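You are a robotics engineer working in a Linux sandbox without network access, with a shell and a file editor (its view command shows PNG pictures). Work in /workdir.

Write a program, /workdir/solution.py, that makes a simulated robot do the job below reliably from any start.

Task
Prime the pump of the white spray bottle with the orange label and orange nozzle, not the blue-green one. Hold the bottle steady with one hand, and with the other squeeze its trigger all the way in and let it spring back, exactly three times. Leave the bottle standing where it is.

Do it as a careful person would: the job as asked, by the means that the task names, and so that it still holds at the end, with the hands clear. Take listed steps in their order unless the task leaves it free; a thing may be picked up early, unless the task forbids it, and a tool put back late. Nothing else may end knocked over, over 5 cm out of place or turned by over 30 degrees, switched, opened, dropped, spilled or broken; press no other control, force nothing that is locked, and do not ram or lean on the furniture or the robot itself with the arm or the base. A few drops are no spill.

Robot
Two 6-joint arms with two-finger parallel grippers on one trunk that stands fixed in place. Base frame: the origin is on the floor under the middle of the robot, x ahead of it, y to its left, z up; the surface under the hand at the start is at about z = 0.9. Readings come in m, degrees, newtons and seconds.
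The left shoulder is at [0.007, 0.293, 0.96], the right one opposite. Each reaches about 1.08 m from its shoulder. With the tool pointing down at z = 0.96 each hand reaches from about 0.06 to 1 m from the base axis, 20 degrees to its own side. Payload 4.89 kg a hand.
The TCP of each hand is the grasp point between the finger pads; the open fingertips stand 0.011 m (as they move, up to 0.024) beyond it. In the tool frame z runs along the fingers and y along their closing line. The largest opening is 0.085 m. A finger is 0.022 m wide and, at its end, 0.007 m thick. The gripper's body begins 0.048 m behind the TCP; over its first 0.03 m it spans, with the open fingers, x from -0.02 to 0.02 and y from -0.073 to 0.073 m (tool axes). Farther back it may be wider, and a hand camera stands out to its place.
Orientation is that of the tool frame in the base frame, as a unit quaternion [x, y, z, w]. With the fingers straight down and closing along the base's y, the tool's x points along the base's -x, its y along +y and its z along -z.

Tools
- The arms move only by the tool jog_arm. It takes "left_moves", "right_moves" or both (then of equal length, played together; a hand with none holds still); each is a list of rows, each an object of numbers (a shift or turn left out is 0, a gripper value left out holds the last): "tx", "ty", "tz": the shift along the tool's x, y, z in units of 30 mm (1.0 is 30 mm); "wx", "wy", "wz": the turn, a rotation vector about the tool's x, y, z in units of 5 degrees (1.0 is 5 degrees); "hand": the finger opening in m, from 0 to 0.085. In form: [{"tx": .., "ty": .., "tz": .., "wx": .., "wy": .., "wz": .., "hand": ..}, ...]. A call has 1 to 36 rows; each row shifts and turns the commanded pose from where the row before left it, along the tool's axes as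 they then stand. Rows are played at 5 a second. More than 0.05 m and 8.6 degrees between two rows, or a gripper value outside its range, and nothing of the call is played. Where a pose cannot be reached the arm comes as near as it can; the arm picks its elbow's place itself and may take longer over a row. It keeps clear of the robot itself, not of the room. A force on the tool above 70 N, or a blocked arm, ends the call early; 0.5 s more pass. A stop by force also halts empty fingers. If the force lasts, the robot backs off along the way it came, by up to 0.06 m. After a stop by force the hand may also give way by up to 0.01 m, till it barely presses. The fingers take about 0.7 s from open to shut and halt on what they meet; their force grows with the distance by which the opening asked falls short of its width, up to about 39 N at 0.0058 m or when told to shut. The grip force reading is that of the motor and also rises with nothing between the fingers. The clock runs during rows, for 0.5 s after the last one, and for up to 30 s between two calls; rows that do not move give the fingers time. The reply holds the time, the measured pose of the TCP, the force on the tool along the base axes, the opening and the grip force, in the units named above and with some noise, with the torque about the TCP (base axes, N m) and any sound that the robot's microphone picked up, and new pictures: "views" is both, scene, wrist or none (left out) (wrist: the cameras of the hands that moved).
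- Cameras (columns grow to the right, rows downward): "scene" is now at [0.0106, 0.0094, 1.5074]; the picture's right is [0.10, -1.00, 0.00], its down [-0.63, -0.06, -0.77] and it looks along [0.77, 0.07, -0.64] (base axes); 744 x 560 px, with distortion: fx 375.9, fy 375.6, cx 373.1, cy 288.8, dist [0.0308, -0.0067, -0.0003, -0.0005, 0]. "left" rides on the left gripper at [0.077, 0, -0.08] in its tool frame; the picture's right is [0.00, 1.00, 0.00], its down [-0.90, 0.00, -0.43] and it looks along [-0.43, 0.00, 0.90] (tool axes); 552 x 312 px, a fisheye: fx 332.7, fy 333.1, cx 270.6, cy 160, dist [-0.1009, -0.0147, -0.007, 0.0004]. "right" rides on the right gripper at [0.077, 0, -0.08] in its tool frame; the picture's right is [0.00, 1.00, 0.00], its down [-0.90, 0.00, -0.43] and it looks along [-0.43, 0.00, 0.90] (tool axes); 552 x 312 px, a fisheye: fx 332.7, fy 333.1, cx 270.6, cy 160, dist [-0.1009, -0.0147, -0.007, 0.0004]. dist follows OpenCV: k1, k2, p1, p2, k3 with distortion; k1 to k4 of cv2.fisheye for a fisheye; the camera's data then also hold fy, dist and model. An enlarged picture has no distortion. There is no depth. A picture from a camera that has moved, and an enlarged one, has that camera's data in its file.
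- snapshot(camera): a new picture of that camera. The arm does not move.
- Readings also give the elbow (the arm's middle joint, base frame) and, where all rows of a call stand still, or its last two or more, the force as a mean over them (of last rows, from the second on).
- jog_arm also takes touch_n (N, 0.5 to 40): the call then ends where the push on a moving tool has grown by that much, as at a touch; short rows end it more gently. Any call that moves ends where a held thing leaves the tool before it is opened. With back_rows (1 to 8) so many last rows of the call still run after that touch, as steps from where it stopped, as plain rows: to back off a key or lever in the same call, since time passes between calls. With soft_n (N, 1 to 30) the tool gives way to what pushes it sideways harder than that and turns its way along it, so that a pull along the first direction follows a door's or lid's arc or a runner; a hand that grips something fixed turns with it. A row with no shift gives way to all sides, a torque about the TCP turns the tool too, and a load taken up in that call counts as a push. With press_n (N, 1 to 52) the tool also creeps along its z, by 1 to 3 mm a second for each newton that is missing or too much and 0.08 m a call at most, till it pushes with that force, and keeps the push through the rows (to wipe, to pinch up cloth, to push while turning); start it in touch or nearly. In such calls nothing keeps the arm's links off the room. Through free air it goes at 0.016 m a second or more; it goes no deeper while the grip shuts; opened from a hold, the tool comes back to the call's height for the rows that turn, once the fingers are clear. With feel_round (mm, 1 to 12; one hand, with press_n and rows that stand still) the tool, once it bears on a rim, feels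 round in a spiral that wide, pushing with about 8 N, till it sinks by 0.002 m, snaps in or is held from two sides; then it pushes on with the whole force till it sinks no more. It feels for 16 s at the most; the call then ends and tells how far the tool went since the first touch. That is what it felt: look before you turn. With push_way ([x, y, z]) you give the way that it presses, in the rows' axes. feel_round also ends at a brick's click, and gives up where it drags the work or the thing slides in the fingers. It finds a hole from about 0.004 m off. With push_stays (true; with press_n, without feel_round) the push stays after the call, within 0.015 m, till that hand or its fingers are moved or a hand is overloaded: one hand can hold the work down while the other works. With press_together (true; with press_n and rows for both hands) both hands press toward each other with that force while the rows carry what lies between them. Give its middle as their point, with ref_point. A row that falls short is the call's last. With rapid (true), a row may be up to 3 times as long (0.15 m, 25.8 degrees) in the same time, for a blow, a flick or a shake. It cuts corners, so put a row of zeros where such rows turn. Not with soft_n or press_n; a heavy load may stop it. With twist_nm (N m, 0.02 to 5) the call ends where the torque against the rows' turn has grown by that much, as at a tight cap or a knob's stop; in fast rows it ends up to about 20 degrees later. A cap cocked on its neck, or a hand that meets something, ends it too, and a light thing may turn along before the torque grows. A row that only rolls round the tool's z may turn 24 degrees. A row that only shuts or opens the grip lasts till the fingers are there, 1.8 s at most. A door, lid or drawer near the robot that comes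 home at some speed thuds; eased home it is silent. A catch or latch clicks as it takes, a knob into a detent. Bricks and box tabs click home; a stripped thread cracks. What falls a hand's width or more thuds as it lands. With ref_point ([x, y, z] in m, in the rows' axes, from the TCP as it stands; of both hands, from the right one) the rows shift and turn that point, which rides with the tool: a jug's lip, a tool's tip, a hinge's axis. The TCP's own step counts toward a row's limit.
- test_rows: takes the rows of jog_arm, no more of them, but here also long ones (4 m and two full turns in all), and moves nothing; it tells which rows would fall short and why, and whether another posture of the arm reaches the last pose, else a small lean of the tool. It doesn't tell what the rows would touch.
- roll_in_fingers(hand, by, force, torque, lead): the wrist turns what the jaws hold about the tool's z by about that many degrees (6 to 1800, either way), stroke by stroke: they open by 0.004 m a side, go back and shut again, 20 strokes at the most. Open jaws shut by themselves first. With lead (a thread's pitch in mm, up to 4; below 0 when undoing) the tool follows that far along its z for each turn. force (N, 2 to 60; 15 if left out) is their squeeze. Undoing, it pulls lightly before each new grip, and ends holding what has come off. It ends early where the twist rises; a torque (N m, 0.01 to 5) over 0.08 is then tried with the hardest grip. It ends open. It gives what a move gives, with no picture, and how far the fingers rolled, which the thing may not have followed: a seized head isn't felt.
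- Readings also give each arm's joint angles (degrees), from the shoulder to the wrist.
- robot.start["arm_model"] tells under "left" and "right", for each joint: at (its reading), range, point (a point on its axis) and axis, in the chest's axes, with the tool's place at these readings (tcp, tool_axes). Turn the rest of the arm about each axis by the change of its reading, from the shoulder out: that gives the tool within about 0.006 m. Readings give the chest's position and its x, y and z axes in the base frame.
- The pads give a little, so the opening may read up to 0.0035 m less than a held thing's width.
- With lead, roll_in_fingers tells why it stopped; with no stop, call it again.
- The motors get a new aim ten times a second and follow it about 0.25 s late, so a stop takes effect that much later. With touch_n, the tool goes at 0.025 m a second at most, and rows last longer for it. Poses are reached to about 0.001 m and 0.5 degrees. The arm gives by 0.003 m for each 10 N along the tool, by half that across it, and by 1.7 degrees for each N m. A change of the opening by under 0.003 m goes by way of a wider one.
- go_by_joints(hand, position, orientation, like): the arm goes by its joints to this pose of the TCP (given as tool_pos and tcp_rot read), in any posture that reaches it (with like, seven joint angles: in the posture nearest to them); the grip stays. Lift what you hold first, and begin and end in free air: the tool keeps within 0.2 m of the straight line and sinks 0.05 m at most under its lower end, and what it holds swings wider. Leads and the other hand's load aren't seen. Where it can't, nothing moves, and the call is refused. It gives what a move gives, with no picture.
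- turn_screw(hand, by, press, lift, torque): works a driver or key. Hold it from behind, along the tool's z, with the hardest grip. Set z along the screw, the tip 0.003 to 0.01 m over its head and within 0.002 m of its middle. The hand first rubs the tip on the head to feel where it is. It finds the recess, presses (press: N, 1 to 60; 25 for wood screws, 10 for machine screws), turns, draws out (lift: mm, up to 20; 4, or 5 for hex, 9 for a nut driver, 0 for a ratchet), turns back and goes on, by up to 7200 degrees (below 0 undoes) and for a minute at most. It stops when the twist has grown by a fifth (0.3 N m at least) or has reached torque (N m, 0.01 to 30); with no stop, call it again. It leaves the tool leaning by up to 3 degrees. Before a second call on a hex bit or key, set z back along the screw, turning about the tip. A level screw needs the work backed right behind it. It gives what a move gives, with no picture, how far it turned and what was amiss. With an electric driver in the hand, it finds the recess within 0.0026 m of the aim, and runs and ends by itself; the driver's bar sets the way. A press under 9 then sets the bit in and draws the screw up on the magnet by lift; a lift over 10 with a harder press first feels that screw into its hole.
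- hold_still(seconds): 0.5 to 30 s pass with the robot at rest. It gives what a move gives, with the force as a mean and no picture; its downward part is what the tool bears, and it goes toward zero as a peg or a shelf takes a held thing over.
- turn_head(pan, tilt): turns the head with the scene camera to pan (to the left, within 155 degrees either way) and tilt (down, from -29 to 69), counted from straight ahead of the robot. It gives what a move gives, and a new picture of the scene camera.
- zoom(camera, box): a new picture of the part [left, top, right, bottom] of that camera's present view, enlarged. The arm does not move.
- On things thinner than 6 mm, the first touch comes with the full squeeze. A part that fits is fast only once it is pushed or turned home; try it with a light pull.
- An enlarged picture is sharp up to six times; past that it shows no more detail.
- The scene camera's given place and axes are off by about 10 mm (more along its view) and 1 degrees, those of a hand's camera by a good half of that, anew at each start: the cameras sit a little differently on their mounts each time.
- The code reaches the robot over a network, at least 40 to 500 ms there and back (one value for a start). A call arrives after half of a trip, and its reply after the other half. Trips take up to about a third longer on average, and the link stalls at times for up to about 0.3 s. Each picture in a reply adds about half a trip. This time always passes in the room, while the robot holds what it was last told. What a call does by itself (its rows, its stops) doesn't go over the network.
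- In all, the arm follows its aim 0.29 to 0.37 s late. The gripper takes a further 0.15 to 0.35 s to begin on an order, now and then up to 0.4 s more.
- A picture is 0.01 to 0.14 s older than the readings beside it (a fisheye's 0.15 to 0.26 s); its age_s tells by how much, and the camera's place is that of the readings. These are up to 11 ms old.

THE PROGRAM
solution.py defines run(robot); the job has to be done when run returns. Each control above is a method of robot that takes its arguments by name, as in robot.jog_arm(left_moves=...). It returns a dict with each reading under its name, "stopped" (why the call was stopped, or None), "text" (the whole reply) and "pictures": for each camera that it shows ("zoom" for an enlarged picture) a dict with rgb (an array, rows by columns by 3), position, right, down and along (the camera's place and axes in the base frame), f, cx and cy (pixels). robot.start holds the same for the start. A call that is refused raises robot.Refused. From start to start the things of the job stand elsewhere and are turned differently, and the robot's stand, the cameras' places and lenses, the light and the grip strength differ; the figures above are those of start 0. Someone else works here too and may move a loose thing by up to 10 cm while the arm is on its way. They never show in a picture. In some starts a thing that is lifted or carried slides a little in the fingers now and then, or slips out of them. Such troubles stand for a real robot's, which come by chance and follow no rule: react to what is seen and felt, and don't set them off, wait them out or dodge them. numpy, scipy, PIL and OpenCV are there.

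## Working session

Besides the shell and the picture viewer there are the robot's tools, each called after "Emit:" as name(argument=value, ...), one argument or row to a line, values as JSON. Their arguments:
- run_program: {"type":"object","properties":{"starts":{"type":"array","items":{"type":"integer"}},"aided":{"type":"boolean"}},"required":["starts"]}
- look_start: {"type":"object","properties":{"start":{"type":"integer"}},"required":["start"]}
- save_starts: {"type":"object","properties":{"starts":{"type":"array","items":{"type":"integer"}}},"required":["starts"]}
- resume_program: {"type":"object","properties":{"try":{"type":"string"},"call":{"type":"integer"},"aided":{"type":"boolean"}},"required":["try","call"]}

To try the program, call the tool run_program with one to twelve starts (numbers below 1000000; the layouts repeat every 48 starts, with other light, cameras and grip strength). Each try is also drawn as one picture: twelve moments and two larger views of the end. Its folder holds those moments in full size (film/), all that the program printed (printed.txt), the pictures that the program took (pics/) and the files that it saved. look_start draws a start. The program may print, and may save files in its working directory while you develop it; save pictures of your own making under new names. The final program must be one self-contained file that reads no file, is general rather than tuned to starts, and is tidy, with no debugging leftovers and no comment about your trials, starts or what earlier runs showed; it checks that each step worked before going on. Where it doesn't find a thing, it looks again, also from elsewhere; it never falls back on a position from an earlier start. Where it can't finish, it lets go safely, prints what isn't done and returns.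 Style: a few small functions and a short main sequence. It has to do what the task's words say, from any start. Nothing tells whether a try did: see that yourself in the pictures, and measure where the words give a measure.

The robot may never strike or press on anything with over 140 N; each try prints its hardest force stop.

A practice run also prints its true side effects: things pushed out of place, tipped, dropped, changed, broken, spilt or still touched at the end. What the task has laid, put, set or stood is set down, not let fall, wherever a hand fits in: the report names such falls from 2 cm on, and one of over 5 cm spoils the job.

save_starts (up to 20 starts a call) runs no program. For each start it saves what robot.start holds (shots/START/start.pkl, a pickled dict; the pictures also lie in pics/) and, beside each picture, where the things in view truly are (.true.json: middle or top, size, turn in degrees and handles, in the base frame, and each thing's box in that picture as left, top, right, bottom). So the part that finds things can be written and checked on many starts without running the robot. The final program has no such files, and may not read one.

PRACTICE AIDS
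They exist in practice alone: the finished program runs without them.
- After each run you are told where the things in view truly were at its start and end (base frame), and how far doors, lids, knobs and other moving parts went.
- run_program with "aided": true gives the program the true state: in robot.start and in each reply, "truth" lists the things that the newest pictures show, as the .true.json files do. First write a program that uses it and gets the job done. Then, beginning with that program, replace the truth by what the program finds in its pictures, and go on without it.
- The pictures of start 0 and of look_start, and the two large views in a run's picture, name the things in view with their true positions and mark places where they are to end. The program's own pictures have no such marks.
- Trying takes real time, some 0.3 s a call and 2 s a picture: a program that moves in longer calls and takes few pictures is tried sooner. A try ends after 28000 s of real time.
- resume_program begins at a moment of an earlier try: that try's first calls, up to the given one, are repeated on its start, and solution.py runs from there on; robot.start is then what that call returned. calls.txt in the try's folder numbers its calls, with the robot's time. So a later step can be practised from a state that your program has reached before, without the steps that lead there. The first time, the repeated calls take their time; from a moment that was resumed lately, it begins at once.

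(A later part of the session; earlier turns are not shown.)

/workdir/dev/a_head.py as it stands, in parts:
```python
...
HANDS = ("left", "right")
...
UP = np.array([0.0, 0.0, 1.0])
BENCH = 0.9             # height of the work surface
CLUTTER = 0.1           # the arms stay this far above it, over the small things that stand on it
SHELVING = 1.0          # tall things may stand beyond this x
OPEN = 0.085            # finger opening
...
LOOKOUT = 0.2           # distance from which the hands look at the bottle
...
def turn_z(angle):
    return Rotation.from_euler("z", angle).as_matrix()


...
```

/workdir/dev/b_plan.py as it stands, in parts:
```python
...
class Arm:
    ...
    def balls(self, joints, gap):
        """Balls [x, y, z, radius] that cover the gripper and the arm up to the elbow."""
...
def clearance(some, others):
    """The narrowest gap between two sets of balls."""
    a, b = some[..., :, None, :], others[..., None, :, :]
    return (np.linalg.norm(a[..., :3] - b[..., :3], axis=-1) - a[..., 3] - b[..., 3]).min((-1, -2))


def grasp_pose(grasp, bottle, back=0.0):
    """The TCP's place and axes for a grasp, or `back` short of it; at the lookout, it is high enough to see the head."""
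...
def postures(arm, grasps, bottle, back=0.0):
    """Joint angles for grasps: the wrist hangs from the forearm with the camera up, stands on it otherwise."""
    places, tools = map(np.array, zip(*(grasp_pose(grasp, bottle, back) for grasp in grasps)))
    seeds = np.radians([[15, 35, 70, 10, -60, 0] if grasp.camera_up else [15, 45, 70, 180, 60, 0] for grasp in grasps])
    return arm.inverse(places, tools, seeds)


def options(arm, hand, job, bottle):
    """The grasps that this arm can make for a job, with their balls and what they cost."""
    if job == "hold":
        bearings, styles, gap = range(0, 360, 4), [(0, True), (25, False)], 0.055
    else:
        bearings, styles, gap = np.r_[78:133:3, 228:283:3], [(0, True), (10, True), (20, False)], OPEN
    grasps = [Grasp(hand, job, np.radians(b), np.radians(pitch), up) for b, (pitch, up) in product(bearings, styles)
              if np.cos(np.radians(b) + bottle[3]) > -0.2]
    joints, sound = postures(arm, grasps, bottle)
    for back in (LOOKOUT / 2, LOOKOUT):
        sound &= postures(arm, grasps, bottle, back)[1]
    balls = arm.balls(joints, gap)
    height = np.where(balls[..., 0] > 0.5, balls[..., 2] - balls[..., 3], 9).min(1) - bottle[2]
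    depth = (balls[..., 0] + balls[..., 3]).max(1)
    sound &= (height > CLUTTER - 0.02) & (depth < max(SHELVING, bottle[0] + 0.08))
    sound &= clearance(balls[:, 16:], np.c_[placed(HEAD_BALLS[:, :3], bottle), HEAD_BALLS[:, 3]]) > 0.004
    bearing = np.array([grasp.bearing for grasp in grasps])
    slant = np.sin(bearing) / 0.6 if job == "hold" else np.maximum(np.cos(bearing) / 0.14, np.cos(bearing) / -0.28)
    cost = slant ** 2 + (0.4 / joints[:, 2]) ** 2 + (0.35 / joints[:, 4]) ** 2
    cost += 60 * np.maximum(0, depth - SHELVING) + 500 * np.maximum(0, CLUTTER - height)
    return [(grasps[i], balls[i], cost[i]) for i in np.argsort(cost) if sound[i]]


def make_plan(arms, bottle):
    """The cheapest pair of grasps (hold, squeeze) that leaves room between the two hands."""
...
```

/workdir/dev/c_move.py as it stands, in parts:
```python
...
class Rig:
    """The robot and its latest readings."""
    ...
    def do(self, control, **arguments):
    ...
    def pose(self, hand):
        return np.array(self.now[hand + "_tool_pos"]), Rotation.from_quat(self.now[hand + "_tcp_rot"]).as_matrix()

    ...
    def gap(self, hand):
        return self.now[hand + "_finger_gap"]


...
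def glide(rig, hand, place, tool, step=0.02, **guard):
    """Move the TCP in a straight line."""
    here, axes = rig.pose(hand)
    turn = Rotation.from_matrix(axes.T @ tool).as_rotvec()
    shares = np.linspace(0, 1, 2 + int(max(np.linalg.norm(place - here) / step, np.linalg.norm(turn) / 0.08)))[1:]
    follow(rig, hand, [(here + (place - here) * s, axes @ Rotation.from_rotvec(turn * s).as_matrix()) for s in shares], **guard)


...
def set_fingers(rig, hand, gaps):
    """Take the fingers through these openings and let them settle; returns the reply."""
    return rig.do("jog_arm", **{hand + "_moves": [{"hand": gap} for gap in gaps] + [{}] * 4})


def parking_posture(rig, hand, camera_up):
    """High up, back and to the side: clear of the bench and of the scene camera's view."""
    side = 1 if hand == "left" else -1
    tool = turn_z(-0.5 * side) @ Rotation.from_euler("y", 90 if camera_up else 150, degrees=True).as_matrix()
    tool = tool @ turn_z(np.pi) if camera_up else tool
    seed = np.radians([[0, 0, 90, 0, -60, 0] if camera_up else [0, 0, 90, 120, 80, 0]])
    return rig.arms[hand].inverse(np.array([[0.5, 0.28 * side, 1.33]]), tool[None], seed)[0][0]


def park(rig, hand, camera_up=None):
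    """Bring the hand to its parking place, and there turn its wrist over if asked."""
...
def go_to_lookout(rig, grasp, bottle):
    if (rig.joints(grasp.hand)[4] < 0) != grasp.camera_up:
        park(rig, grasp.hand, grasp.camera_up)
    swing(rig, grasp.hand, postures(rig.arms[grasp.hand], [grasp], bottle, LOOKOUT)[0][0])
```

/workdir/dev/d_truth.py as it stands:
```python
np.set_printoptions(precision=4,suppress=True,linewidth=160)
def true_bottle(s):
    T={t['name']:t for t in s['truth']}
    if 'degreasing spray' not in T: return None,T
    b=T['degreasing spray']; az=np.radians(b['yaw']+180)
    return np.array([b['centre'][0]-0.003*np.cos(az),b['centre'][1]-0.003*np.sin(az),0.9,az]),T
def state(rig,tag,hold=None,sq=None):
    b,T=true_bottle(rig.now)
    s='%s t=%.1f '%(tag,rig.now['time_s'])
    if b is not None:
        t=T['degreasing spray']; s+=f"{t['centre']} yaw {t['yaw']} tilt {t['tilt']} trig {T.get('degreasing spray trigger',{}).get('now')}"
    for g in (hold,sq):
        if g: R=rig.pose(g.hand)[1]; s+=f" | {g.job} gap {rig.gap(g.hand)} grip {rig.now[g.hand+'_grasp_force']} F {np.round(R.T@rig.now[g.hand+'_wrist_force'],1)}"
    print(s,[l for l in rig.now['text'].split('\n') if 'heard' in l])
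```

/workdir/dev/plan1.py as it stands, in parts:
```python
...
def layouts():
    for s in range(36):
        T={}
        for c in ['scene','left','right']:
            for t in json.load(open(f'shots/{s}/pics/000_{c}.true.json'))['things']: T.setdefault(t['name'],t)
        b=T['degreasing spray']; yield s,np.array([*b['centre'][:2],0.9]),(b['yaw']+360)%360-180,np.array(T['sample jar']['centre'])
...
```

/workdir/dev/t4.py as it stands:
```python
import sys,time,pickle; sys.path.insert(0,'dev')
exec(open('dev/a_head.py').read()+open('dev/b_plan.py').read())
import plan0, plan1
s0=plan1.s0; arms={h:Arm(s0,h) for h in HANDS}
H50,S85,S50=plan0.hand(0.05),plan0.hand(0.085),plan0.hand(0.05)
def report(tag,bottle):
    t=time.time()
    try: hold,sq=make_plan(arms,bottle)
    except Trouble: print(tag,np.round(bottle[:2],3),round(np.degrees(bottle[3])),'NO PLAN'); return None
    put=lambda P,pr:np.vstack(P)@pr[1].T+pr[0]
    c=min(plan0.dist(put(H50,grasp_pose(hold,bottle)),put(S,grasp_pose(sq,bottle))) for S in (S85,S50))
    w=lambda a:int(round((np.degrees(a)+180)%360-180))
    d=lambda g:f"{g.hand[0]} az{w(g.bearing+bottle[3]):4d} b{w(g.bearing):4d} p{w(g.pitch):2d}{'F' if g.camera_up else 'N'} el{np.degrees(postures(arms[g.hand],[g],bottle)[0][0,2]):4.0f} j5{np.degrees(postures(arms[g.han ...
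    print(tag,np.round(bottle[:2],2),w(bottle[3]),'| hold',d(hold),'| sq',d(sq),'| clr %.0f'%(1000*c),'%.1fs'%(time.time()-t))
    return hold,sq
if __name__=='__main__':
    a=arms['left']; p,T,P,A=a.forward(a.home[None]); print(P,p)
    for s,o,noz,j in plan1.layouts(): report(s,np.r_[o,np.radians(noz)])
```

View /workdir/dev/r.png

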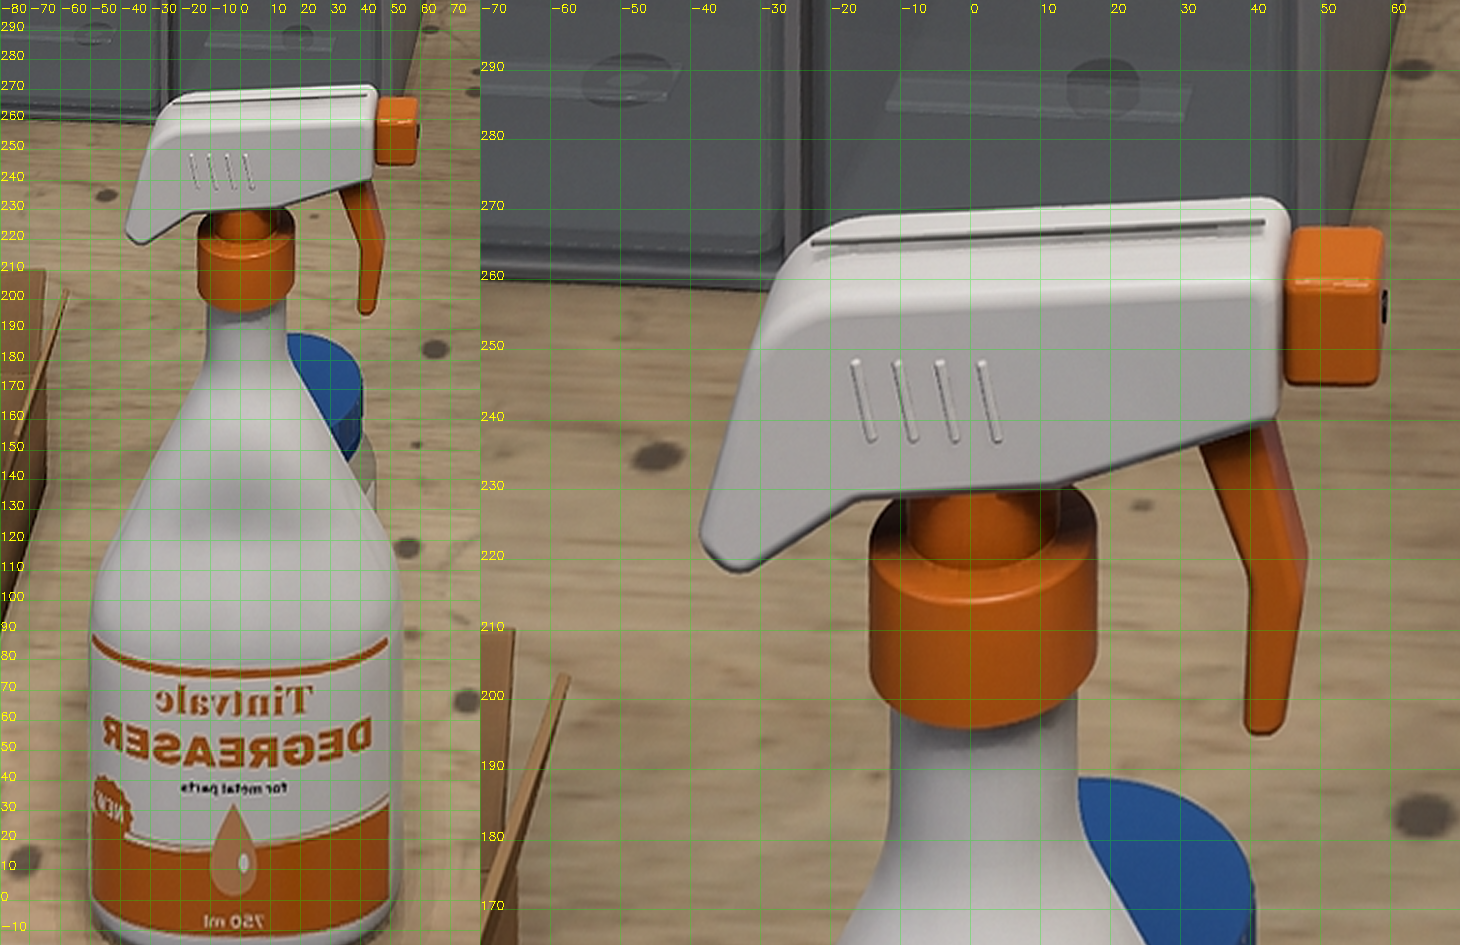

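```bash
cd /workdir; sed -i 's/500 \* np.maximum(0, CLUTTER - height)/500 * np.maximum(0, CLUTTER - height)/' dev/b_plan.py; sed -i 's/^CLUTTER = 0.1 /CLUTTER = 0.094 /' dev/a_head.py; sed -i 's/height > CLUTTER - 0.02/height > CLUTTER - 0.015/' dev/b_plan.py; sed -i 's/turn_z(-0.5 \* side)/turn_z(-0.7 * side)/' dev/c_move.py
cat > dev/e7.py <<'EOF'
import pickle
DATA=[]
def shot(rig,tag,cams):
    for c in cams:
        r=rig.do('snapshot',camera=c); b,T=true_bottle(r)
        DATA.append(dict(tag=tag,cam=c,pic=r['pictures'][c],bottle=b,truth=T,pose={h:rig.pose(h) for h in HANDS},gap={h:rig.gap(h) for h in HANDS}))
        if b is not None: rig.b=b
    state(rig,tag,*rig.plan)
def run(robot):
    rig=Rig(robot); rig.b,T=true_bottle(robot.start); rig.plan=(None,None); state(rig,'start')
    for c in HANDS: DATA.append(dict(tag='start',cam=c,pic=robot.start['pictures'][c],bottle=rig.b,truth=T,pose={h:rig.pose(h) for h in HANDS},gap={h:rig.gap(h) for h in HANDS}))
    try: go(rig)
    except Trouble as e: print('TROUBLE',e)
    pickle.dump(DATA,open('data.pkl','wb'))
def go(rig):
    for h in HANDS:
        p,R=rig.pose(h); glide(rig,h,np.r_[p[:2],1.3],R,step=0.04)
    for h in HANDS: park(rig,h)
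    shot(rig,'park',('left','right','scene'))
    p=DATA[-1]['pic']; d=rig.b[:3]+0.23*UP-p['position']; z=d@p['along']; u,v=p['cx']+p['f']*(d@p['right'])/z,p['cy']+p['f']*(d@p['down'])/z
    r=rig.do('zoom',camera='scene',box=[int(u-62),int(v-47),int(u+62),int(v+47)]); DATA.append(dict(DATA[-1],cam='zoom',pic=r['pictures']['zoom']))
    for _ in range(3):
        b=rig.b; hold,sq=rig.plan=make_plan(rig.arms,b); print(hold,sq)
        for g in (hold,sq): go_to_lookout(rig,g,b)
        shot(rig,'lookout',HANDS)
        if np.linalg.norm(rig.b-b)>0.01: print('MOVED');continue
        glide(rig,hold.hand,*grasp_pose(hold,b,0.1)); shot(rig,'hold10',HANDS)
        if np.linalg.norm(rig.b-b)>0.01: print('MOVED'); glide(rig,hold.hand,*grasp_pose(hold,b,LOOKOUT)); continue
        break
    glide(rig,hold.hand,*grasp_pose(hold,b),touch_n=5); shot(rig,'hold0',[sq.hand])
    set_fingers(rig,hold.hand,[0.07,0.06,0.05,0.04,0.0]); shot(rig,'held',[sq.hand]); b=rig.b
    glide(rig,sq.hand,*grasp_pose(sq,b,0.08)); shot(rig,'sq8',[sq.hand])
    glide(rig,sq.hand,*grasp_pose(sq,b),touch_n=5); shot(rig,'sq0',[sq.hand])
    for k in range(3):
        set_fingers(rig,sq.hand,[0.07,0.063,0.056,0.049,0.042,0.03]); shot(rig,'squeezed',[sq.hand][:k==0])
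        set_fingers(rig,sq.hand,[0.052,0.06,0.07,0.085]); shot(rig,'released',[sq.hand][:k==0])
    glide(rig,sq.hand,*grasp_pose(sq,b,0.1)); glide(rig,sq.hand,*grasp_pose(sq,b,LOOKOUT))
    set_fingers(rig,hold.hand,[0.05,0.06,0.07,0.085]); glide(rig,hold.hand,*grasp_pose(hold,b,0.1),touch_n=5); glide(rig,hold.hand,*grasp_pose(hold,b,LOOKOUT))
    shot(rig,'end',[sq.hand])
EOF
cat dev/a_head.py dev/b_plan.py dev/c_move.py dev/d_truth.py dev/e7.py > solution.py
cat > dev/t8.py <<'EOF'
import sys; sys.path.insert(0,'dev')
from t4 import *
exec(open('dev/c_move.py').read())
class R: pass
rig=R(); rig.arms=arms
def path(a,b): return np.linspace(a,b,30)
def check(tag,h,J,b,other):
    B=arms[h].balls(J,OPEN)
    bottle=np.array([[*b[:2],b[2]+z,r] for z,r in ((0.05,0.055),(0.12,0.05),(0.18,0.02),(0.24,0.06))])
    over=B[...,0]>0.45
    low=np.where(over,B[...,2]-B[...,3],9).min()-0.9
    deep=np.where(B[...,2]-B[...,3]<1.21,B[...,0]+B[...,3],0).max()
    oth=clearance(B,arms['right' if h=='left' else 'left'].balls(other[None],OPEN)).min()
    return f'{tag} low {low:.2f} deep {deep:.2f} bot {clearance(B,bottle).min():.2f} oth {oth:.2f}'
if __name__=='__main__':
  for s,o,noz,j in plan1.layouts():
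    b=np.r_[o,np.radians(noz)]
    try: hold,sq=make_plan(arms,b)
    except Trouble: continue
    Lk={g.hand:postures(arms[g.hand],[g],b,LOOKOUT)[0][0] for g in (hold,sq)}
    print(s,check('H',hold.hand,path(parking_posture(rig,hold.hand,hold.camera_up),Lk[hold.hand]),b,parking_posture(rig,sq.hand,False)),'|',check('S',sq.hand,path(parking_posture(rig,sq.hand,sq.camera_up),Lk[sq.hand]),b,Lk[hold.hand]))
  for up in (False,True): print([np.degrees(parking_posture(rig,h,up)).round() for h in HANDS])
EOF
python3 dev/t8.py
```

```text
0 H low 0.24 deep 0.60 bot 0.07 oth 0.26 | S low 0.20 deep 0.77 bot 0.13 oth 0.19
1 H low 0.21 deep 0.92 bot 0.12 oth 0.42 | S low 0.20 deep 0.90 bot 0.14 oth 0.26
2 H low 0.20 deep 0.74 bot 0.14 oth 0.25 | S low 0.20 deep 0.82 bot 0.13 oth 0.17
3 H low 0.20 deep 0.77 bot 0.14 oth 0.32 | S low 0.20 deep 0.69 bot 0.13 oth 0.19
4 H low 0.20 deep 0.62 bot 0.14 oth 0.30 | S low 0.25 deep 0.54 bot 0.08 oth 0.12
5 H low 0.20 deep 0.69 bot 0.14 oth 0.38 | S low 0.23 deep 0.63 bot 0.10 oth 0.16
6 H low 0.20 deep 0.80 bot 0.14 oth 0.44 | S low 0.20 deep 0.72 bot 0.13 oth 0.19
7 H low 0.20 deep 0.85 bot 0.14 oth 0.46 | S low 0.20 deep 0.89 bot 0.14 oth 0.18
8 H low 0.21 deep 0.59 bot 0.14 oth 0.30 | S low 0.20 deep 0.66 bot 0.13 oth 0.19
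9 H low 0.25 deep 0.57 bot 0.10 oth 0.27 | S low 0.20 deep 0.65 bot 0.13 oth 0.19
10 H low 0.20 deep 0.86 bot 0.14 oth 0.46 | S low 0.20 deep 0.74 bot 0.13 oth 0.19
11 H low 0.22 deep 0.59 bot 0.13 oth 0.36 | S low 0.20 deep 0.71 bot 0.13 oth 0.19
12 H low 0.24 deep 0.51 bot 0.14 oth 0.43 | S low 0.25 deep 0.55 bot 0.12 oth 0.13
13 H low 0.20 deep 0.69 bot 0.14 oth 0.35 | S low 0.25 deep 0.61 bot 0.09 oth 0.16
14 H low 0.20 deep 0.69 bot 0.14 oth 0.36 | S low 0.20 deep 0.79 bot 0.13 oth 0.20
15 H low 0.20 deep 0.76 bot 0.14 oth 0.28 | S low 0.20 deep 0.74 bot 0.13 oth 0.19
16 H low 0.20 deep 0.73 bot 0.14 oth 0.46 | S low 0.20 deep 0.75 bot 0.13 oth 0.16
17 H low 0.20 deep 0.63 bot 0.14 oth 0.28 | S low 0.20 deep 0.70 bot 0.13 oth 0.19
18 H low 0.20 deep 0.63 bot 0.14 oth 0.36 | S low 0.20 deep 0.69 bot 0.13 oth 0.19
19 H low 0.24 deep 0.56 bot 0.14 oth 0.46 | S low 0.24 deep 0.59 bot 0.12 oth 0.13
21 H low 0.20 deep 0.62 bot 0.14 oth 0.39 | S low 0.24 deep 0.56 bot 0.13 oth 0.17
22 H low 0.20 deep 0.72 bot 0.14 oth 0.46 | S low 0.20 deep 0.69 bot 0.13 oth 0.18
23 H low 0.20 deep 0.69 bot 0.14 oth 0.32 | S low 0.20 deep 0.89 bot 0.13 oth 0.20
24 H low 0.22 deep 0.62 bot 0.10 oth 0.24 | S low 0.20 deep 0.76 bot 0.13 oth 0.17
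25 H low 0.21 deep 0.63 bot 0.11 oth 0.20 | S low 0.20 deep 0.76 bot 0.13 oth 0.16
27 H low 0.21 deep 0.57 bot 0.14 oth 0.41 | S low 0.23 deep 0.62 bot 0.12 oth 0.19
28 H low 0.20 deep 0.84 bot 0.14 oth 0.36 | S low 0.20 deep 0.84 bot 0.13 oth 0.18
29 H low 0.20 deep 0.67 bot 0.14 oth 0.43 | S low 0.22 deep 0.62 bot 0.13 oth 0.17
30 H low 0.20 deep 0.80 bot 0.14 oth 0.33 | S low 0.20 deep 0.77 bot 0.13 oth 0.19
31 H low 0.20 deep 0.63 bot 0.12 oth 0.27 | S low 0.20 deep 0.80 bot 0.13 oth 0.19
32 H low 0.20 deep 0.75 bot 0.14 oth 0.39 | S low 0.20 deep 0.66 bot 0.11 oth 0.16
33 H low 0.21 deep 0.62 bot 0.11 oth 0.25 | S low 0.20 deep 0.74 bot 0.13 oth 0.18
34 H low 0.20 deep 0.71 bot 0.14 oth 0.38 | S low 0.20 deep 0.67 bot 0.13 oth 0.19
35 H low 0.20 deep 0.61 bot 0.14 oth 0.37 | S low 0.25 deep 0.58 bot 0.08 oth 0.13
[array([-12., -18.,  87.,  88.,  67., -48.]), array([-12., -18.,  87.,  88.,  67., -48.])]
[array([-35., -23., 101., -12., -15.,  -0.]), array([-35., -23., 101., -12., -15.,   0.])]
```

```bash
cd /workdir; python3 - <<'EOF'
s=open('dev/c_move.py').read()
s=s.replace('''    tool = turn_z(-0.7 * side) @ Rotation.from_euler("y", 90 if camera_up else 150, degrees=True).as_matrix()
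    tool = tool @ turn_z(np.pi) if camera_up else tool
''','''    angles = [-15 * side, 90, 180] if camera_up else [-40 * side, 150, 0]
    tool = Rotation.from_euler("ZYZ", angles, degrees=True).as_matrix()
''')
open('dev/c_move.py','w').write(s)
EOF
python3 dev/t8.py | awk '{m1=($4<0.19||$8<0.07||$10<0.12); m2=($14<0.19||$18<0.07||$20<0.12); if(m1||m2) print}'; cat dev/a_head.py dev/b_plan.py dev/c_move.py dev/d_truth.py dev/e7.py > solution.py
```

```text
[array([-12., -18.,  87.,  88.,  67., -48.]), array([-12., -18.,  87.,  88.,  67., -48.])]
[array([-17., -29., 104., -14., -58.,   0.]), array([-17., -29., 104., -14., -58.,   0.])]
```

Emit:
run_program(
  starts=[0,1,2,3,5,7,8,12,13,19],
  aided=true,
)

```text
start 0: the program ran to its end; ended at 108 s after 43 calls; force stops 0; side effects: none; picture: runs/010_start0/film.png
truly, at the start (base frame, m): degreasing spray middle [0.682, -0.053, 1.035], turned 179.0 degrees; degreasing spray trigger middle [0.719, -0.054, 1.125], turned to -0.0 degrees (shut 0.0, open 20.0); jar lid middle [0.705, -0.21, 0.979], turned -90.0 degrees; sample jar middle [0.705, -0.21, 0.941], turned -90.0 degrees; cardboard box middle [0.705, -0.385, 0.944], turned -95.0 degrees; cable tie middle [0.645, -0.553, 0.902], turned -90.0 degrees; cable tie middle [0.666, -0.553, 0.902], turned -87.0 degrees; cable tie middle [0.687, -0.553, 0.902], turned -84.0 degrees; ink pad middle [0.735, 0.25, 0.908], turned -90.0 degrees; print button middle [0.81, 0.04, 0.976], slid to -0.0 (shut 0.0, open 0.002); right workbench drawer middle [0.753, -0.229, 0.778], slid to 0.0 (shut 0.0, open 0.415)
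truly, at the end (base frame, m): degreasing spray middle [0.683, -0.053, 1.035], turned 179.0 degrees; degreasing spray trigger middle [0.72, -0.054, 1.125], turned to -0.0 degrees (shut 0.0, open 20.0); print button middle [0.81, 0.04, 0.976], slid to -0.0 (shut 0.0, open 0.002); ink pad middle [0.735, 0.25, 0.908], turned -90.0 degrees; printer lid middle [0.89, 0.07, 0.98], turned to -0.0 degrees (shut 0.0, open 105.0); label printer middle [0.842, 0.07, 0.937], turned -90.0 degrees; label roll middle [0.892, 0.07, 0.937], turned 180.0 degrees; jar lid middle [0.705, -0.21, 0.979], turned -90.0 degrees; sample jar middle [0.705, -0.21, 0.941], turned -90.0 degrees; rubber stamp middle [0.845, 0.4, 0.939], turned -90.0 degrees; lot card middle [0.685, 0.43, 0.9], turned -88.0 degrees; label roll middle [0.922, -0.06, 0.929], turned 180.0 degrees; safety goggles middle [1.045, 0.23, 0.937], turned -90.0 degrees
truly, parts that move: degreasing spray trigger turns from 0 (shut) to 20 (open) degrees: -0 at the start, -0 to 20 on the way, -0 at the end; print button slides from 0 (shut) to 2 (open) mm: -0 at the start, -0 to -0 on the way, -0 at the end; right workbench drawer slides from 0 (shut) to 415 (open) mm: 0 at the start, 0 to 0 on the way, 0 at the end; printer lid turns from 0 (shut) to 105 (open) degrees: -0 at the start, -0 to -0 on the way, -0 at the end
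start t=0.0 [0.682, -0.053, 1.035] yaw 179.0 tilt 0 trig -0.0 []
park t=25.0 [0.682, -0.053, 1.035] yaw 179.0 tilt 0 trig -0.0 []
Grasp(hand='right', job='hold', bearing=np.float64(0.0), pitch=np.float64(0.0), camera_up=True) Grasp(hand='left', job='squeeze', bearing=np.float64(4.71238898038469), pitch=np.float64(0.3490658503988659), camera_up=False)
lookout t=53.6 [0.682, -0.053, 1.035] yaw 179.0 tilt 0 trig -0.0 | hold gap 0.0852 grip 0.1 F [0.1 0.4 1.4] | squeeze gap 0.0852 grip 0.0 F [0.5 0.  1.1] []
hold10 t=56.2 [0.682, -0.053, 1.035] yaw 179.0 tilt 0 trig -0.0 | hold gap 0.0852 grip 0.1 F [ 0.4 -1.1  0.7] | squeeze gap 0.0852 grip 0.1 F [ 0.1  0.1 -0.6] []
hold0 t=61.1 [0.682, -0.053, 1.035] yaw 179.0 tilt 0 trig -0.0 | hold gap 0.0852 grip 0.0 F [ 0.4  0.8 -0.3] | squeeze gap 0.0852 grip 0.0 F [-0.3 -0.2  0.3] []
held t=65.2 [0.683, -0.053, 1.035] yaw 179.0 tilt 0 trig -0.0 | hold gap 0.0421 grip 37.5 F [-0.   0.1 -0.8] | squeeze gap 0.0852 grip 0.0 F [-0.4  0.2  0.2] []
sq8 t=67.5 [0.682, -0.053, 1.035] yaw 179.0 tilt 0 trig -0.0 | hold gap 0.0421 grip 37.5 F [ 0.2 -0.1 -1. ] | squeeze gap 0.0852 grip 0.2 F [-0.7  0.   1.1] []
sq0 t=71.5 [0.682, -0.053, 1.035] yaw 179.0 tilt 0 trig -0.0 | hold gap 0.0421 grip 37.5 F [-0.9 -0.4  0.5] | squeeze gap 0.0852 grip 0.0 F [ 0.5 -0.  -1.5] []
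squeezed t=75.2 [0.684, -0.055, 1.035] yaw 179.0 tilt 1 trig 20.0 | hold gap 0.0421 grip 37.0 F [-0.6  3.4  4.1] | squeeze gap 0.0509 grip 36.3 F [ 0.7 -5.2 -2.9] []
released t=78.9 [0.683, -0.054, 1.035] yaw 179.0 tilt 1 trig -0.0 | hold gap 0.0421 grip 36.2 F [1.8 0.4 1.9] | squeeze gap 0.0854 grip 0.0 F [-0.1  0.4 -0.1] []
squeezed t=82.9 [0.684, -0.055, 1.035] yaw 179.0 tilt 1 trig 20.0 | hold gap 0.0421 grip 36.3 F [2.1 4.6 3.1] | squeeze gap 0.0491 grip 37.0 F [ 1.6 -5.8 -3.5] ['heard: click']
released t=85.9 [0.683, -0.054, 1.035] yaw 179.0 tilt 0 trig -0.0 | hold gap 0.0421 grip 37.6 F [0.8 0.2 1.8] | squeeze gap 0.0847 grip 0.1 F [ 0.3 -0.4 -0.6] []
squeezed t=90.0 [0.684, -0.055, 1.035] yaw 179.0 tilt 1 trig 20.0 | hold gap 0.0421 grip 37.0 F [3.  4.7 1. ] | squeeze gap 0.0492 grip 36.5 F [ 1.6 -3.4 -4.1] ['heard: click']
released t=93.1 [0.683, -0.054, 1.035] yaw 179.0 tilt 0 trig -0.0 | hold gap 0.0421 grip 36.2 F [2.1 0.2 1.3] | squeeze gap 0.0853 grip 0.1 F [0.7 0.1 1. ] []
end t=107.4 [0.683, -0.053, 1.035] yaw 179.0 tilt 0 trig -0.0 | hold gap 0.0851 grip 0.1 F [0.9 0.9 0.4] | squeeze gap 0.0853 grip 0.1 F [-0.   0.2 -0.2] []

start 1: the program ran to its end; ended at 110 s after 42 calls; force stops 0; side effects: none; picture: runs/010_start1/film.png
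truly, at the start (base frame, m): degreasing spray middle [0.958, -0.123, 1.035], turned 128.0 degrees; degreasing spray trigger middle [0.98, -0.152, 1.125], turned to -0.0 degrees (shut 0.0, open 20.0); ink pad middle [0.835, 0.3, 0.908], turned -90.0 degrees; jar lid middle [0.805, -0.16, 0.979], turned -90.0 degrees; cardboard box middle [0.805, -0.335, 0.944], turned -95.0 degrees; cable tie middle [0.745, -0.503, 0.902], turned -90.0 degrees; print button middle [0.916, 0.09, 0.976], slid to -0.0 (shut 0.0, open 0.002); cable tie middle [0.766, -0.503, 0.902], turned -87.0 degrees; sample jar middle [0.805, -0.16, 0.941], turned -90.0 degrees
truly, at the end (base frame, m): degreasing spray middle [0.959, -0.121, 1.035], turned 137.0 degrees; degreasing spray trigger middle [0.986, -0.146, 1.125], turned to -0.0 degrees (shut 0.0, open 20.0); jar lid middle [0.805, -0.16, 0.979], turned -90.0 degrees; cardboard box middle [0.805, -0.335, 0.944], turned -95.0 degrees; print button middle [0.916, 0.09, 0.976], slid to -0.0 (shut 0.0, open 0.002); sample jar middle [0.805, -0.16, 0.941], turned -90.0 degrees; printer lid middle [0.996, 0.12, 0.98], turned to -0.0 degrees (shut 0.0, open 105.0); label printer middle [0.948, 0.12, 0.937], turned -90.0 degrees; label roll middle [0.998, 0.12, 0.937], turned 180.0 degrees; label roll middle [1.028, -0.01, 0.929], turned -180.0 degrees; cable tie middle [0.787, -0.503, 0.902], turned -84.0 degrees; cable tie middle [0.766, -0.503, 0.902], turned -87.0 degrees; cable tie middle [0.745, -0.503, 0.902], turned -90.0 degrees; right workbench drawer middle [0.853, -0.179, 0.778], slid to 0.0 (shut 0.0, open 0.415); top left fixings cabinet drawer middle [1.21, -0.231, 1.132], slid to 0.0 (shut 0.0, open 0.125); ink pad middle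 [0.835, 0.3, 0.908], turned -90.0 degrees
truly, parts that move: degreasing spray trigger turns from 0 (shut) to 20 (open) degrees: -0 at the start, -0 to 20 on the way, -0 at the end; print button slides from 0 (shut) to 2 (open) mm: -0 at the start, -0 to -0 on the way, -0 at the end; printer lid turns from 0 (shut) to 105 (open) degrees: -0 at the start, -0 to -0 on the way, -0 at the end; right workbench drawer slides from 0 (shut) to 415 (open) mm: 0 at the start, 0 to 0 on the way, 0 at the end; top left fixings cabinet drawer slides from 0 (shut) to 125 (open) mm: 0 at the start, 0 to 0 on the way, 0 at the end; middle left fixings cabinet drawer slides from 0 (shut) to 125 (open) mm: 0 at the start, 0 to 0 on the way, 0 at the end; bottom left fixings cabinet drawer slides from 0 (shut) to 125 (open) mm: 0 at the start, 0 to 0 on the way, 0 at the end
t t=0.0 [0.958, -0.123, 1.035] yaw 128.0 tilt 0 trig -0.0 []
park t=20.7 [0.958, -0.123, 1.035] yaw 128.0 tilt 0 trig -0.0 []
Grasp(hand='left', job='hold', bearing=np.float64(0.3490658503988659), pitch=np.float64(0.0), camera_up=True) Grasp(hand='right', job='squeeze', bearing=np.float64(1.6755160819145565), pitch=np.float64(0.3490658503988659), camera_up=False)
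lookout t=51.1 [0.958, -0.123, 1.035] yaw 128.0 tilt 0 trig -0.0 | hold gap 0.0851 grip 0.0 F [ 0.1 -0.  -0. ] | squeeze gap 0.0854 grip 0.0 F [-0.1  0.7 -0. ] []
hold10 t=54.1 [0.958, -0.123, 1.035] yaw 128.0 tilt 0 trig -0.0 | hold gap 0.0851 grip 0.1 F [-0.4 -0.1 -0.3] | squeeze gap 0.0854 grip 0.0 F [ 1.  -0.3  0.2] []
hold0 t=59.5 [0.958, -0.123, 1.035] yaw 128.0 tilt 0 trig -0.0 | hold gap 0.0851 grip 0.0 F [0.1 0.6 0.2] | squeeze gap 0.0854 grip 0.0 F [ 0.5 -0.7  0.2] []
held t=63.4 [0.958, -0.123, 1.035] yaw 128.0 tilt 0 trig -0.0 | hold gap 0.048 grip 30.2 F [ 0.6  0.4 -0.7] | squeeze gap 0.0854 grip 0.0 F [ 0.2  0.1 -0.7] []
sq8 t=66.0 [0.958, -0.123, 1.035] yaw 128.0 tilt 0 trig -0.0 | hold gap 0.048 grip 29.9 F [0.2 0.9 0.9] | squeeze gap 0.0854 grip 0.0 F [-0.2  0.1 -0.3] []
sq0 t=70.3 [0.958, -0.123, 1.035] yaw 128.0 tilt 0 trig -0.0 | hold gap 0.048 grip 29.8 F [ 0.5  0.7 -1. ] | squeeze gap 0.0854 grip 0.1 F [-0.4 -0.4  0.5] []
squeezed t=74.5 [0.959, -0.122, 1.035] yaw 129.0 tilt 1 trig 20.0 | hold gap 0.047 grip 28.3 F [ 0.5 -2.1  4.1] | squeeze gap 0.0513 grip 30.6 F [ 1.3  5.4 -1.9] []
released t=78.7 [0.958, -0.122, 1.035] yaw 130.0 tilt 0 trig -0.0 | hold gap 0.0471 grip 26.7 F [1.8 1.1 2.7] | squeeze gap 0.0853 grip 0.0 F [-0.2  0.5 -0.7] []
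squeezed t=83.3 [0.959, -0.121, 1.035] yaw 134.0 tilt 0 trig 20.0 | hold gap 0.0451 grip 28.9 F [ 3.1 -4.2  3.1] | squeeze gap 0.0503 grip 27.8 F [ 0.6  1.1 -2.8] ['heard: click']
released t=86.4 [0.959, -0.121, 1.035] yaw 136.0 tilt 0 trig -0.0 | hold gap 0.0442 grip 25.4 F [ 3.  -1.   0.4] | squeeze gap 0.0851 grip 0.2 F [ 0.2 -0.   0.2] []
squeezed t=90.5 [0.961, -0.12, 1.035] yaw 137.0 tilt 0 trig 20.0 | hold gap 0.0438 grip 30.5 F [ 3.4 -4.4  1.6] | squeeze gap 0.0509 grip 27.8 F [ 1.4  2.6 -5.9] ['heard: click']
released t=94.3 [0.959, -0.121, 1.035] yaw 137.0 tilt 0 trig -0.0 | hold gap 0.0438 grip 30.3 F [ 4.5 -1.7  1.6] | squeeze gap 0.0853 grip 0.0 F [ 0.1  0.4 -0.5] []
end t=109.6 [0.959, -0.121, 1.035] yaw 137.0 tilt 0 trig -0.0 | hold gap 0.0848 grip 0.1 F [-0.6  0.1 -0.3] | squeeze gap 0.0853 grip 0.0 F [ 0.7  0.1 -0.1] []

start 2: the program ran to its end; ended at 121 s after 42 calls; force stops 0; side effects: none; picture: runs/010_start2/film.png
truly, at the start (base frame, m): degreasing spray middle [0.87, -0.135, 1.035], turned -25.0 degrees; degreasing spray trigger middle [0.836, -0.12, 1.125], turned to -0.0 degrees (shut 0.0, open 20.0); jar lid middle [0.755, -0.16, 0.979], turned -90.0 degrees; ink pad middle [0.785, 0.3, 0.908], turned -90.0 degrees; print button middle [0.851, 0.09, 0.976], slid to -0.0 (shut 0.0, open 0.002); cardboard box middle [0.755, -0.335, 0.944], turned -95.0 degrees; sample jar middle [0.755, -0.16, 0.941], turned -90.0 degrees; label printer middle [0.883, 0.12, 0.937], turned -90.0 degrees; cable tie middle [0.695, -0.503, 0.902], turned -90.0 degrees
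truly, at the end (base frame, m): degreasing spray middle [0.869, -0.134, 1.035], turned -26.0 degrees; degreasing spray trigger middle [0.836, -0.118, 1.125], turned to -0.0 degrees (shut 0.0, open 20.0); jar lid middle [0.755, -0.16, 0.979], turned -90.0 degrees; cardboard box middle [0.755, -0.335, 0.944], turned -95.0 degrees; sample jar middle [0.755, -0.16, 0.941], turned -90.0 degrees; print button middle [0.851, 0.09, 0.976], slid to -0.0 (shut 0.0, open 0.002); cable tie middle [0.737, -0.503, 0.902], turned -84.0 degrees; cable tie middle [0.716, -0.503, 0.902], turned -87.0 degrees; cable tie middle [0.695, -0.503, 0.902], turned -90.0 degrees; label printer middle [0.883, 0.12, 0.937], turned -90.0 degrees; printer lid middle [0.931, 0.12, 0.98], turned to -0.0 degrees (shut 0.0, open 105.0); label roll middle [0.963, -0.01, 0.929], turned 180.0 degrees; label roll middle [0.933, 0.12, 0.937], turned 180.0 degrees; top middle fixings cabinet drawer middle [1.16, -0.36, 1.132], slid to 0.0 (shut 0.0, open 0.125); top left fixings cabinet drawer middle [1.16, -0.231, 1.132], slid to 0.0 (shut 0.0, open 0.125); right workbench drawer middle [0.803, -0.179, 0.778], slid to 0.0 (shut 0.0, open 0.415)
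truly, parts that move: degreasing spray trigger turns from 0 (shut) to 20 (open) degrees: -0 at the start, -0 to 20 on the way, -0 at the end; print button slides from 0 (shut) to 2 (open) mm: -0 at the start, -0 to -0 on the way, -0 at the end; printer lid turns from 0 (shut) to 105 (open) degrees: -0 at the start, -0 to -0 on the way, -0 at the end; right workbench drawer slides from 0 (shut) to 415 (open) mm: 0 at the start, 0 to 0 on the way, 0 at the end; top middle fixings cabinet drawer slides from 0 (shut) to 125 (open) mm: 0 at the start, 0 to 0 on the way, 0 at the end; top left fixings cabinet drawer slides from 0 (shut) to 125 (open) mm: 0 at the start, 0 to 0 on the way, 0 at the end; middle middle fixings cabinet drawer slides from 0 (shut) to 125 (open) mm: 0 at the start, 0 to 0 on the way, 0 at the end; middle left fixings cabinet drawer slides from 0 (shut) to 125 (open) mm: 0 at the start, 0 to 0 on the way, 0 at the end
tart t=0.0 [0.87, -0.135, 1.035] yaw -25.0 tilt 0 trig -0.0 []
park t=22.7 [0.87, -0.135, 1.035] yaw -25.0 tilt 0 trig -0.0 []
Grasp(hand='left', job='hold', bearing=np.float64(3.07177948351002), pitch=np.float64(0.0), camera_up=True) Grasp(hand='right', job='squeeze', bearing=np.float64(4.6600291028248595), pitch=np.float64(0.3490658503988659), camera_up=False)
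lookout t=55.0 [0.87, -0.135, 1.035] yaw -25.0 tilt 0 trig -0.0 | hold gap 0.0851 grip 0.0 F [ 0.1 -0.  -0. ] | squeeze gap 0.0854 grip 0.0 F [-0.   0.9  0.7] []
hold10 t=59.1 [0.87, -0.135, 1.035] yaw -25.0 tilt 0 trig -0.0 | hold gap 0.0851 grip 0.0 F [-0.3 -0.4 -0.3] | squeeze gap 0.0854 grip 0.0 F [ 0.4  0.8 -0.2] []
hold0 t=65.6 [0.87, -0.135, 1.035] yaw -25.0 tilt 0 trig -0.0 | hold gap 0.0851 grip 0.0 F [-0.5  0.3  0.3] | squeeze gap 0.0854 grip 0.1 F [-0.3 -0.4 -0.1] []
held t=70.2 [0.87, -0.135, 1.035] yaw -25.0 tilt 0 trig -0.0 | hold gap 0.042 grip 22.5 F [-0.8  0.1 -0.2] | squeeze gap 0.0854 grip 0.0 F [-0.2  0.5  0.6] []
sq8 t=73.3 [0.87, -0.135, 1.035] yaw -25.0 tilt 0 trig -0.0 | hold gap 0.042 grip 22.6 F [ 0.3  0.3 -0.4] | squeeze gap 0.0854 grip 0.1 F [ 0.2  0.3 -0.3] []
sq0 t=78.3 [0.87, -0.135, 1.035] yaw -25.0 tilt 0 trig -0.0 | hold gap 0.042 grip 22.4 F [-0.2 -0.1 -0. ] | squeeze gap 0.0854 grip 0.1 F [-0.1 -0.6  0.6] []
squeezed t=83.2 [0.87, -0.134, 1.035] yaw -25.0 tilt 0 trig 20.0 | hold gap 0.042 grip 21.5 F [-0.2 -2.8  0.3] | squeeze gap 0.0521 grip 22.9 F [ 0.7 -0.5 -3.1] []
released t=87.6 [0.869, -0.135, 1.035] yaw -25.0 tilt 0 trig -0.0 | hold gap 0.042 grip 22.1 F [ 1.4 -0.9 -1.3] | squeeze gap 0.085 grip 0.0 F [-0.1 -0.4 -0. ] []
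squeezed t=92.6 [0.87, -0.134, 1.035] yaw -26.0 tilt 0 trig 20.0 | hold gap 0.0416 grip 21.3 F [ 1.3 -3.   0.2] | squeeze gap 0.0515 grip 22.5 F [ 0.8 -1.1 -4.3] ['heard: click']
released t=95.9 [0.869, -0.135, 1.035] yaw -26.0 tilt 0 trig -0.0 | hold gap 0.0416 grip 21.7 F [ 1.4 -0.3 -1.9] | squeeze gap 0.0852 grip 0.1 F [ 0.3 -0.4 -1.1] []
squeezed t=100.0 [0.87, -0.134, 1.035] yaw -26.0 tilt 0 trig 20.0 | hold gap 0.0416 grip 21.1 F [ 2.1 -2.6 -1. ] | squeeze gap 0.0518 grip 22.8 F [ 0.8 -1.3 -2.3] ['heard: click']
released t=103.1 [0.869, -0.135, 1.035] yaw -26.0 tilt 0 trig -0.0 | hold gap 0.0416 grip 21.4 F [ 1.8 -0.6 -1.9] | squeeze gap 0.0853 grip 0.1 F [ 0.7 -0.2  0.6] []
end t=119.8 [0.869, -0.134, 1.035] yaw -26.0 tilt 0 trig -0.0 | hold gap 0.0849 grip 0.0 F [-0.2  0.5 -0.2] | squeeze gap 0.0853 grip 0.2 F [ 0.4 -0.5 -0.2] []

start 3: the program ran to its end; ended at 91 s after 37 calls; force stops 0; side effects: degreaser is still touched; picture: runs/010_start3/film.png
truly, at the start (base frame, m): degreasing spray middle [0.815, -0.166, 1.035], turned 115.0 degrees; degreasing spray trigger middle [0.831, -0.199, 1.125], turned to -0.0 degrees (shut 0.0, open 20.0); jar lid middle [0.705, -0.16, 0.979], turned -90.0 degrees; cardboard box middle [0.705, -0.335, 0.944], turned -95.0 degrees; print button middle [0.753, 0.09, 0.976], slid to -0.0 (shut 0.0, open 0.002); sample jar middle [0.705, -0.16, 0.941], turned -90.0 degrees; cable tie middle [0.645, -0.503, 0.902], turned -90.0 degrees; label printer middle [0.785, 0.12, 0.937], turned -90.0 degrees; cable tie middle [0.666, -0.503, 0.902], turned -87.0 degrees; cable tie middle [0.687, -0.503, 0.902], turned -84.0 degrees; printer lid middle [0.833, 0.12, 0.98], turned to -0.0 degrees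 (shut 0.0, open 105.0); ink pad middle [0.735, 0.3, 0.908], turned -90.0 degrees
truly, at the end (base frame, m): degreasing spray middle [0.815, -0.166, 1.035], turned 116.0 degrees; degreasing spray trigger middle [0.831, -0.199, 1.125], turned to -0.0 degrees (shut 0.0, open 20.0); jar lid middle [0.705, -0.16, 0.979], turned -90.0 degrees; sample jar middle [0.705, -0.16, 0.941], turned -90.0 degrees; label roll middle [0.865, -0.01, 0.929], turned 180.0 degrees; cardboard box middle [0.705, -0.335, 0.944], turned -95.0 degrees; print button middle [0.753, 0.09, 0.976], slid to -0.0 (shut 0.0, open 0.002); right workbench drawer middle [0.753, -0.179, 0.778], slid to 0.0 (shut 0.0, open 0.415); printer lid middle [0.833, 0.12, 0.98], turned to -0.0 degrees (shut 0.0, open 105.0); label printer middle [0.785, 0.12, 0.937], turned -90.0 degrees; middle left fixings cabinet drawer middle [1.11, -0.231, 1.035], slid to 0.0 (shut 0.0, open 0.125); wing nut middle [1.111, -0.231, 1.018], turned -90.0 degrees; top left fixings cabinet drawer middle [1.11, -0.231, 1.132], slid to 0.0 (shut 0.0, open 0.125); bottom left fixings cabinet drawer middle [1.11, -0.231, 0.938], slid to 0.0 (shut 0.0, open 0.125); nut middle [1.111, -0.231, 0.916], turned -90.0 degrees; shop rag middle [1.063, 0.016, 0.9]
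truly, parts that move: degreasing spray trigger turns from 0 (shut) to 20 (open) degrees: -0 at the start, -0 to 20 on the way, -0 at the end; print button slides from 0 (shut) to 2 (open) mm: -0 at the start, -0 to -0 on the way, -0 at the end; printer lid turns from 0 (shut) to 105 (open) degrees: -0 at the start, -0 to -0 on the way, -0 at the end; right workbench drawer slides from 0 (shut) to 415 (open) mm: 0 at the start, 0 to 0 on the way, 0 at the end; middle left fixings cabinet drawer slides from 0 (shut) to 125 (open) mm: 0 at the start, 0 to 0 on the way, 0 at the end; top left fixings cabinet drawer slides from 0 (shut) to 125 (open) mm: 0 at the start, 0 to 0 on the way, 0 at the end; bottom left fixings cabinet drawer slides from 0 (shut) to 125 (open) mm: 0 at the start, 0 to 0 on the way, 0 at the end
start t=0.0 [0.815, -0.166, 1.035] yaw 115.0 tilt 0 trig -0.0 []
park t=21.7 [0.815, -0.166, 1.035] yaw 115.0 tilt 0 trig -0.0 []
Grasp(hand='left', job='hold', bearing=np.float64(0.06981317007977318), pitch=np.float64(0.0), camera_up=True) Grasp(hand='right', job='squeeze', bearing=np.float64(1.5707963267948966), pitch=np.float64(0.3490658503988659), camera_up=False)
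lookout t=49.4 [0.815, -0.166, 1.035] yaw 115.0 tilt 0 trig -0.0 | hold gap 0.0854 grip 0.0 F [0.7 0.5 0.4] | squeeze gap 0.085 grip 0.0 F [0.  0.4 0.2] []
hold10 t=51.9 [0.815, -0.166, 1.035] yaw 115.0 tilt 0 trig -0.0 | hold gap 0.0854 grip 0.1 F [ 0.2  0.7 -0.6] | squeeze gap 0.085 grip 0.1 F [ 0.2 -0.9  0.1] []
hold0 t=56.8 [0.815, -0.166, 1.035] yaw 115.0 tilt 0 trig -0.0 | hold gap 0.0854 grip 0.0 F [-0.1  0.1 -0.4] | squeeze gap 0.085 grip 0.2 F [-0.6 -0.  -0.4] []
held t=60.6 [0.815, -0.166, 1.035] yaw 115.0 tilt 0 trig -0.0 | hold gap 0.0418 grip 41.1 F [-0.4 -1.2  0.7] | squeeze gap 0.085 grip 0.1 F [0.4 0.9 0.4] []
sq8 t=62.8 [0.814, -0.166, 1.035] yaw 115.0 tilt 0 trig -0.0 | hold gap 0.0418 grip 41.8 F [ 0.4 -1.2 -0.3] | squeeze gap 0.085 grip 0.1 F [ 0.3 -0.5 -0.2] []
sq0 t=66.8 [0.814, -0.166, 1.035] yaw 115.0 tilt 0 trig -0.0 | hold gap 0.0418 grip 41.1 F [ 0.4 -1.3 -1.7] | squeeze gap 0.085 grip 0.0 F [-0.5  0.   0.1] []
squeezed t=70.6 [0.816, -0.166, 1.035] yaw 116.0 tilt 0 trig 20.0 | hold gap 0.0418 grip 41.2 F [-0.9 -5.3  1.6] | squeeze gap 0.0526 grip 40.9 F [ 1.2  2.3 -4.7] []
released t=74.7 [0.814, -0.166, 1.035] yaw 115.0 tilt 0 trig -0.0 | hold gap 0.0418 grip 41.1 F [ 0.2 -1.   0.8] | squeeze gap 0.0853 grip 0.0 F [-1.6  0.6  0.6] []
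squeezed t=78.5 [0.815, -0.165, 1.035] yaw 116.0 tilt 0 trig 20.0 | hold gap 0.0418 grip 39.5 F [ 1.7 -6.3 -1.1] | squeeze gap 0.0522 grip 41.6 F [ 2.8 -1.  -6.5] ['heard: click']
released t=82.1 [0.815, -0.166, 1.035] yaw 116.0 tilt 0 trig -0.0 | hold gap 0.0418 grip 39.5 F [ 1.8 -1.3 -1.5] | squeeze gap 0.0853 grip 0.1 F [-0.2 -0.3  0.7] []
squeezed t=85.8 [0.816, -0.165, 1.035] yaw 116.0 tilt 1 trig 20.0 | hold gap 0.0418 grip 40.1 F [ 1.6 -4.3 -0.9] | squeeze gap 0.0512 grip 39.6 F [ 0.5  2.  -3.9] ['heard: click']
released t=89.2 [0.815, -0.166, 1.035] yaw 116.0 tilt 0 trig -0.0 | hold gap 0.0418 grip 39.3 F [ 2.5 -0.4 -0.1] | squeeze gap 0.0851 grip 0.1 F [ 0.4 -0.4 -0.4] []
TROUBLE the right hand did not reach its place

start 5: the program ran to its end; ended at 104 s after 42 calls; force stops 0; side effects: none; picture: runs/010_start5/film.png
truly, at the start (base frame, m): degreasing spray middle [0.729, -0.061, 1.035], turned 104.0 degrees; degreasing spray trigger middle [0.738, -0.097, 1.125], turned to -0.0 degrees (shut 0.0, open 20.0); jar lid middle [0.755, -0.21, 0.979], turned -90.0 degrees; sample jar middle [0.755, -0.21, 0.941], turned -90.0 degrees; ink pad middle [0.785, 0.25, 0.908], turned -90.0 degrees; cardboard box middle [0.755, -0.385, 0.944], turned -95.0 degrees; lot card middle [0.735, 0.43, 0.9], turned -88.0 degrees; cable tie middle [0.695, -0.553, 0.902], turned -90.0 degrees; cable tie middle [0.716, -0.553, 0.902], turned -87.0 degrees; print button middle [0.864, 0.04, 0.976], slid to -0.0 (shut 0.0, open 0.002); cable tie middle [0.737, -0.553, 0.902], turned -84.0 degrees
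truly, at the end (base frame, m): degreasing spray middle [0.729, -0.061, 1.035], turned 107.0 degrees; degreasing spray trigger middle [0.74, -0.096, 1.125], turned to -0.0 degrees (shut 0.0, open 20.0); jar lid middle [0.755, -0.21, 0.979], turned -90.0 degrees; print button middle [0.864, 0.04, 0.976], slid to -0.0 (shut 0.0, open 0.002); ink pad middle [0.785, 0.25, 0.908], turned -90.0 degrees; sample jar middle [0.755, -0.21, 0.941], turned -90.0 degrees; label printer middle [0.896, 0.07, 0.937], turned -90.0 degrees; printer lid middle [0.944, 0.07, 0.98], turned to -0.0 degrees (shut 0.0, open 105.0); label roll middle [0.946, 0.07, 0.937], turned 180.0 degrees; lot card middle [0.735, 0.43, 0.9], turned -88.0 degrees; cardboard box middle [0.755, -0.385, 0.944], turned -95.0 degrees; rubber stamp middle [0.895, 0.4, 0.939], turned -90.0 degrees
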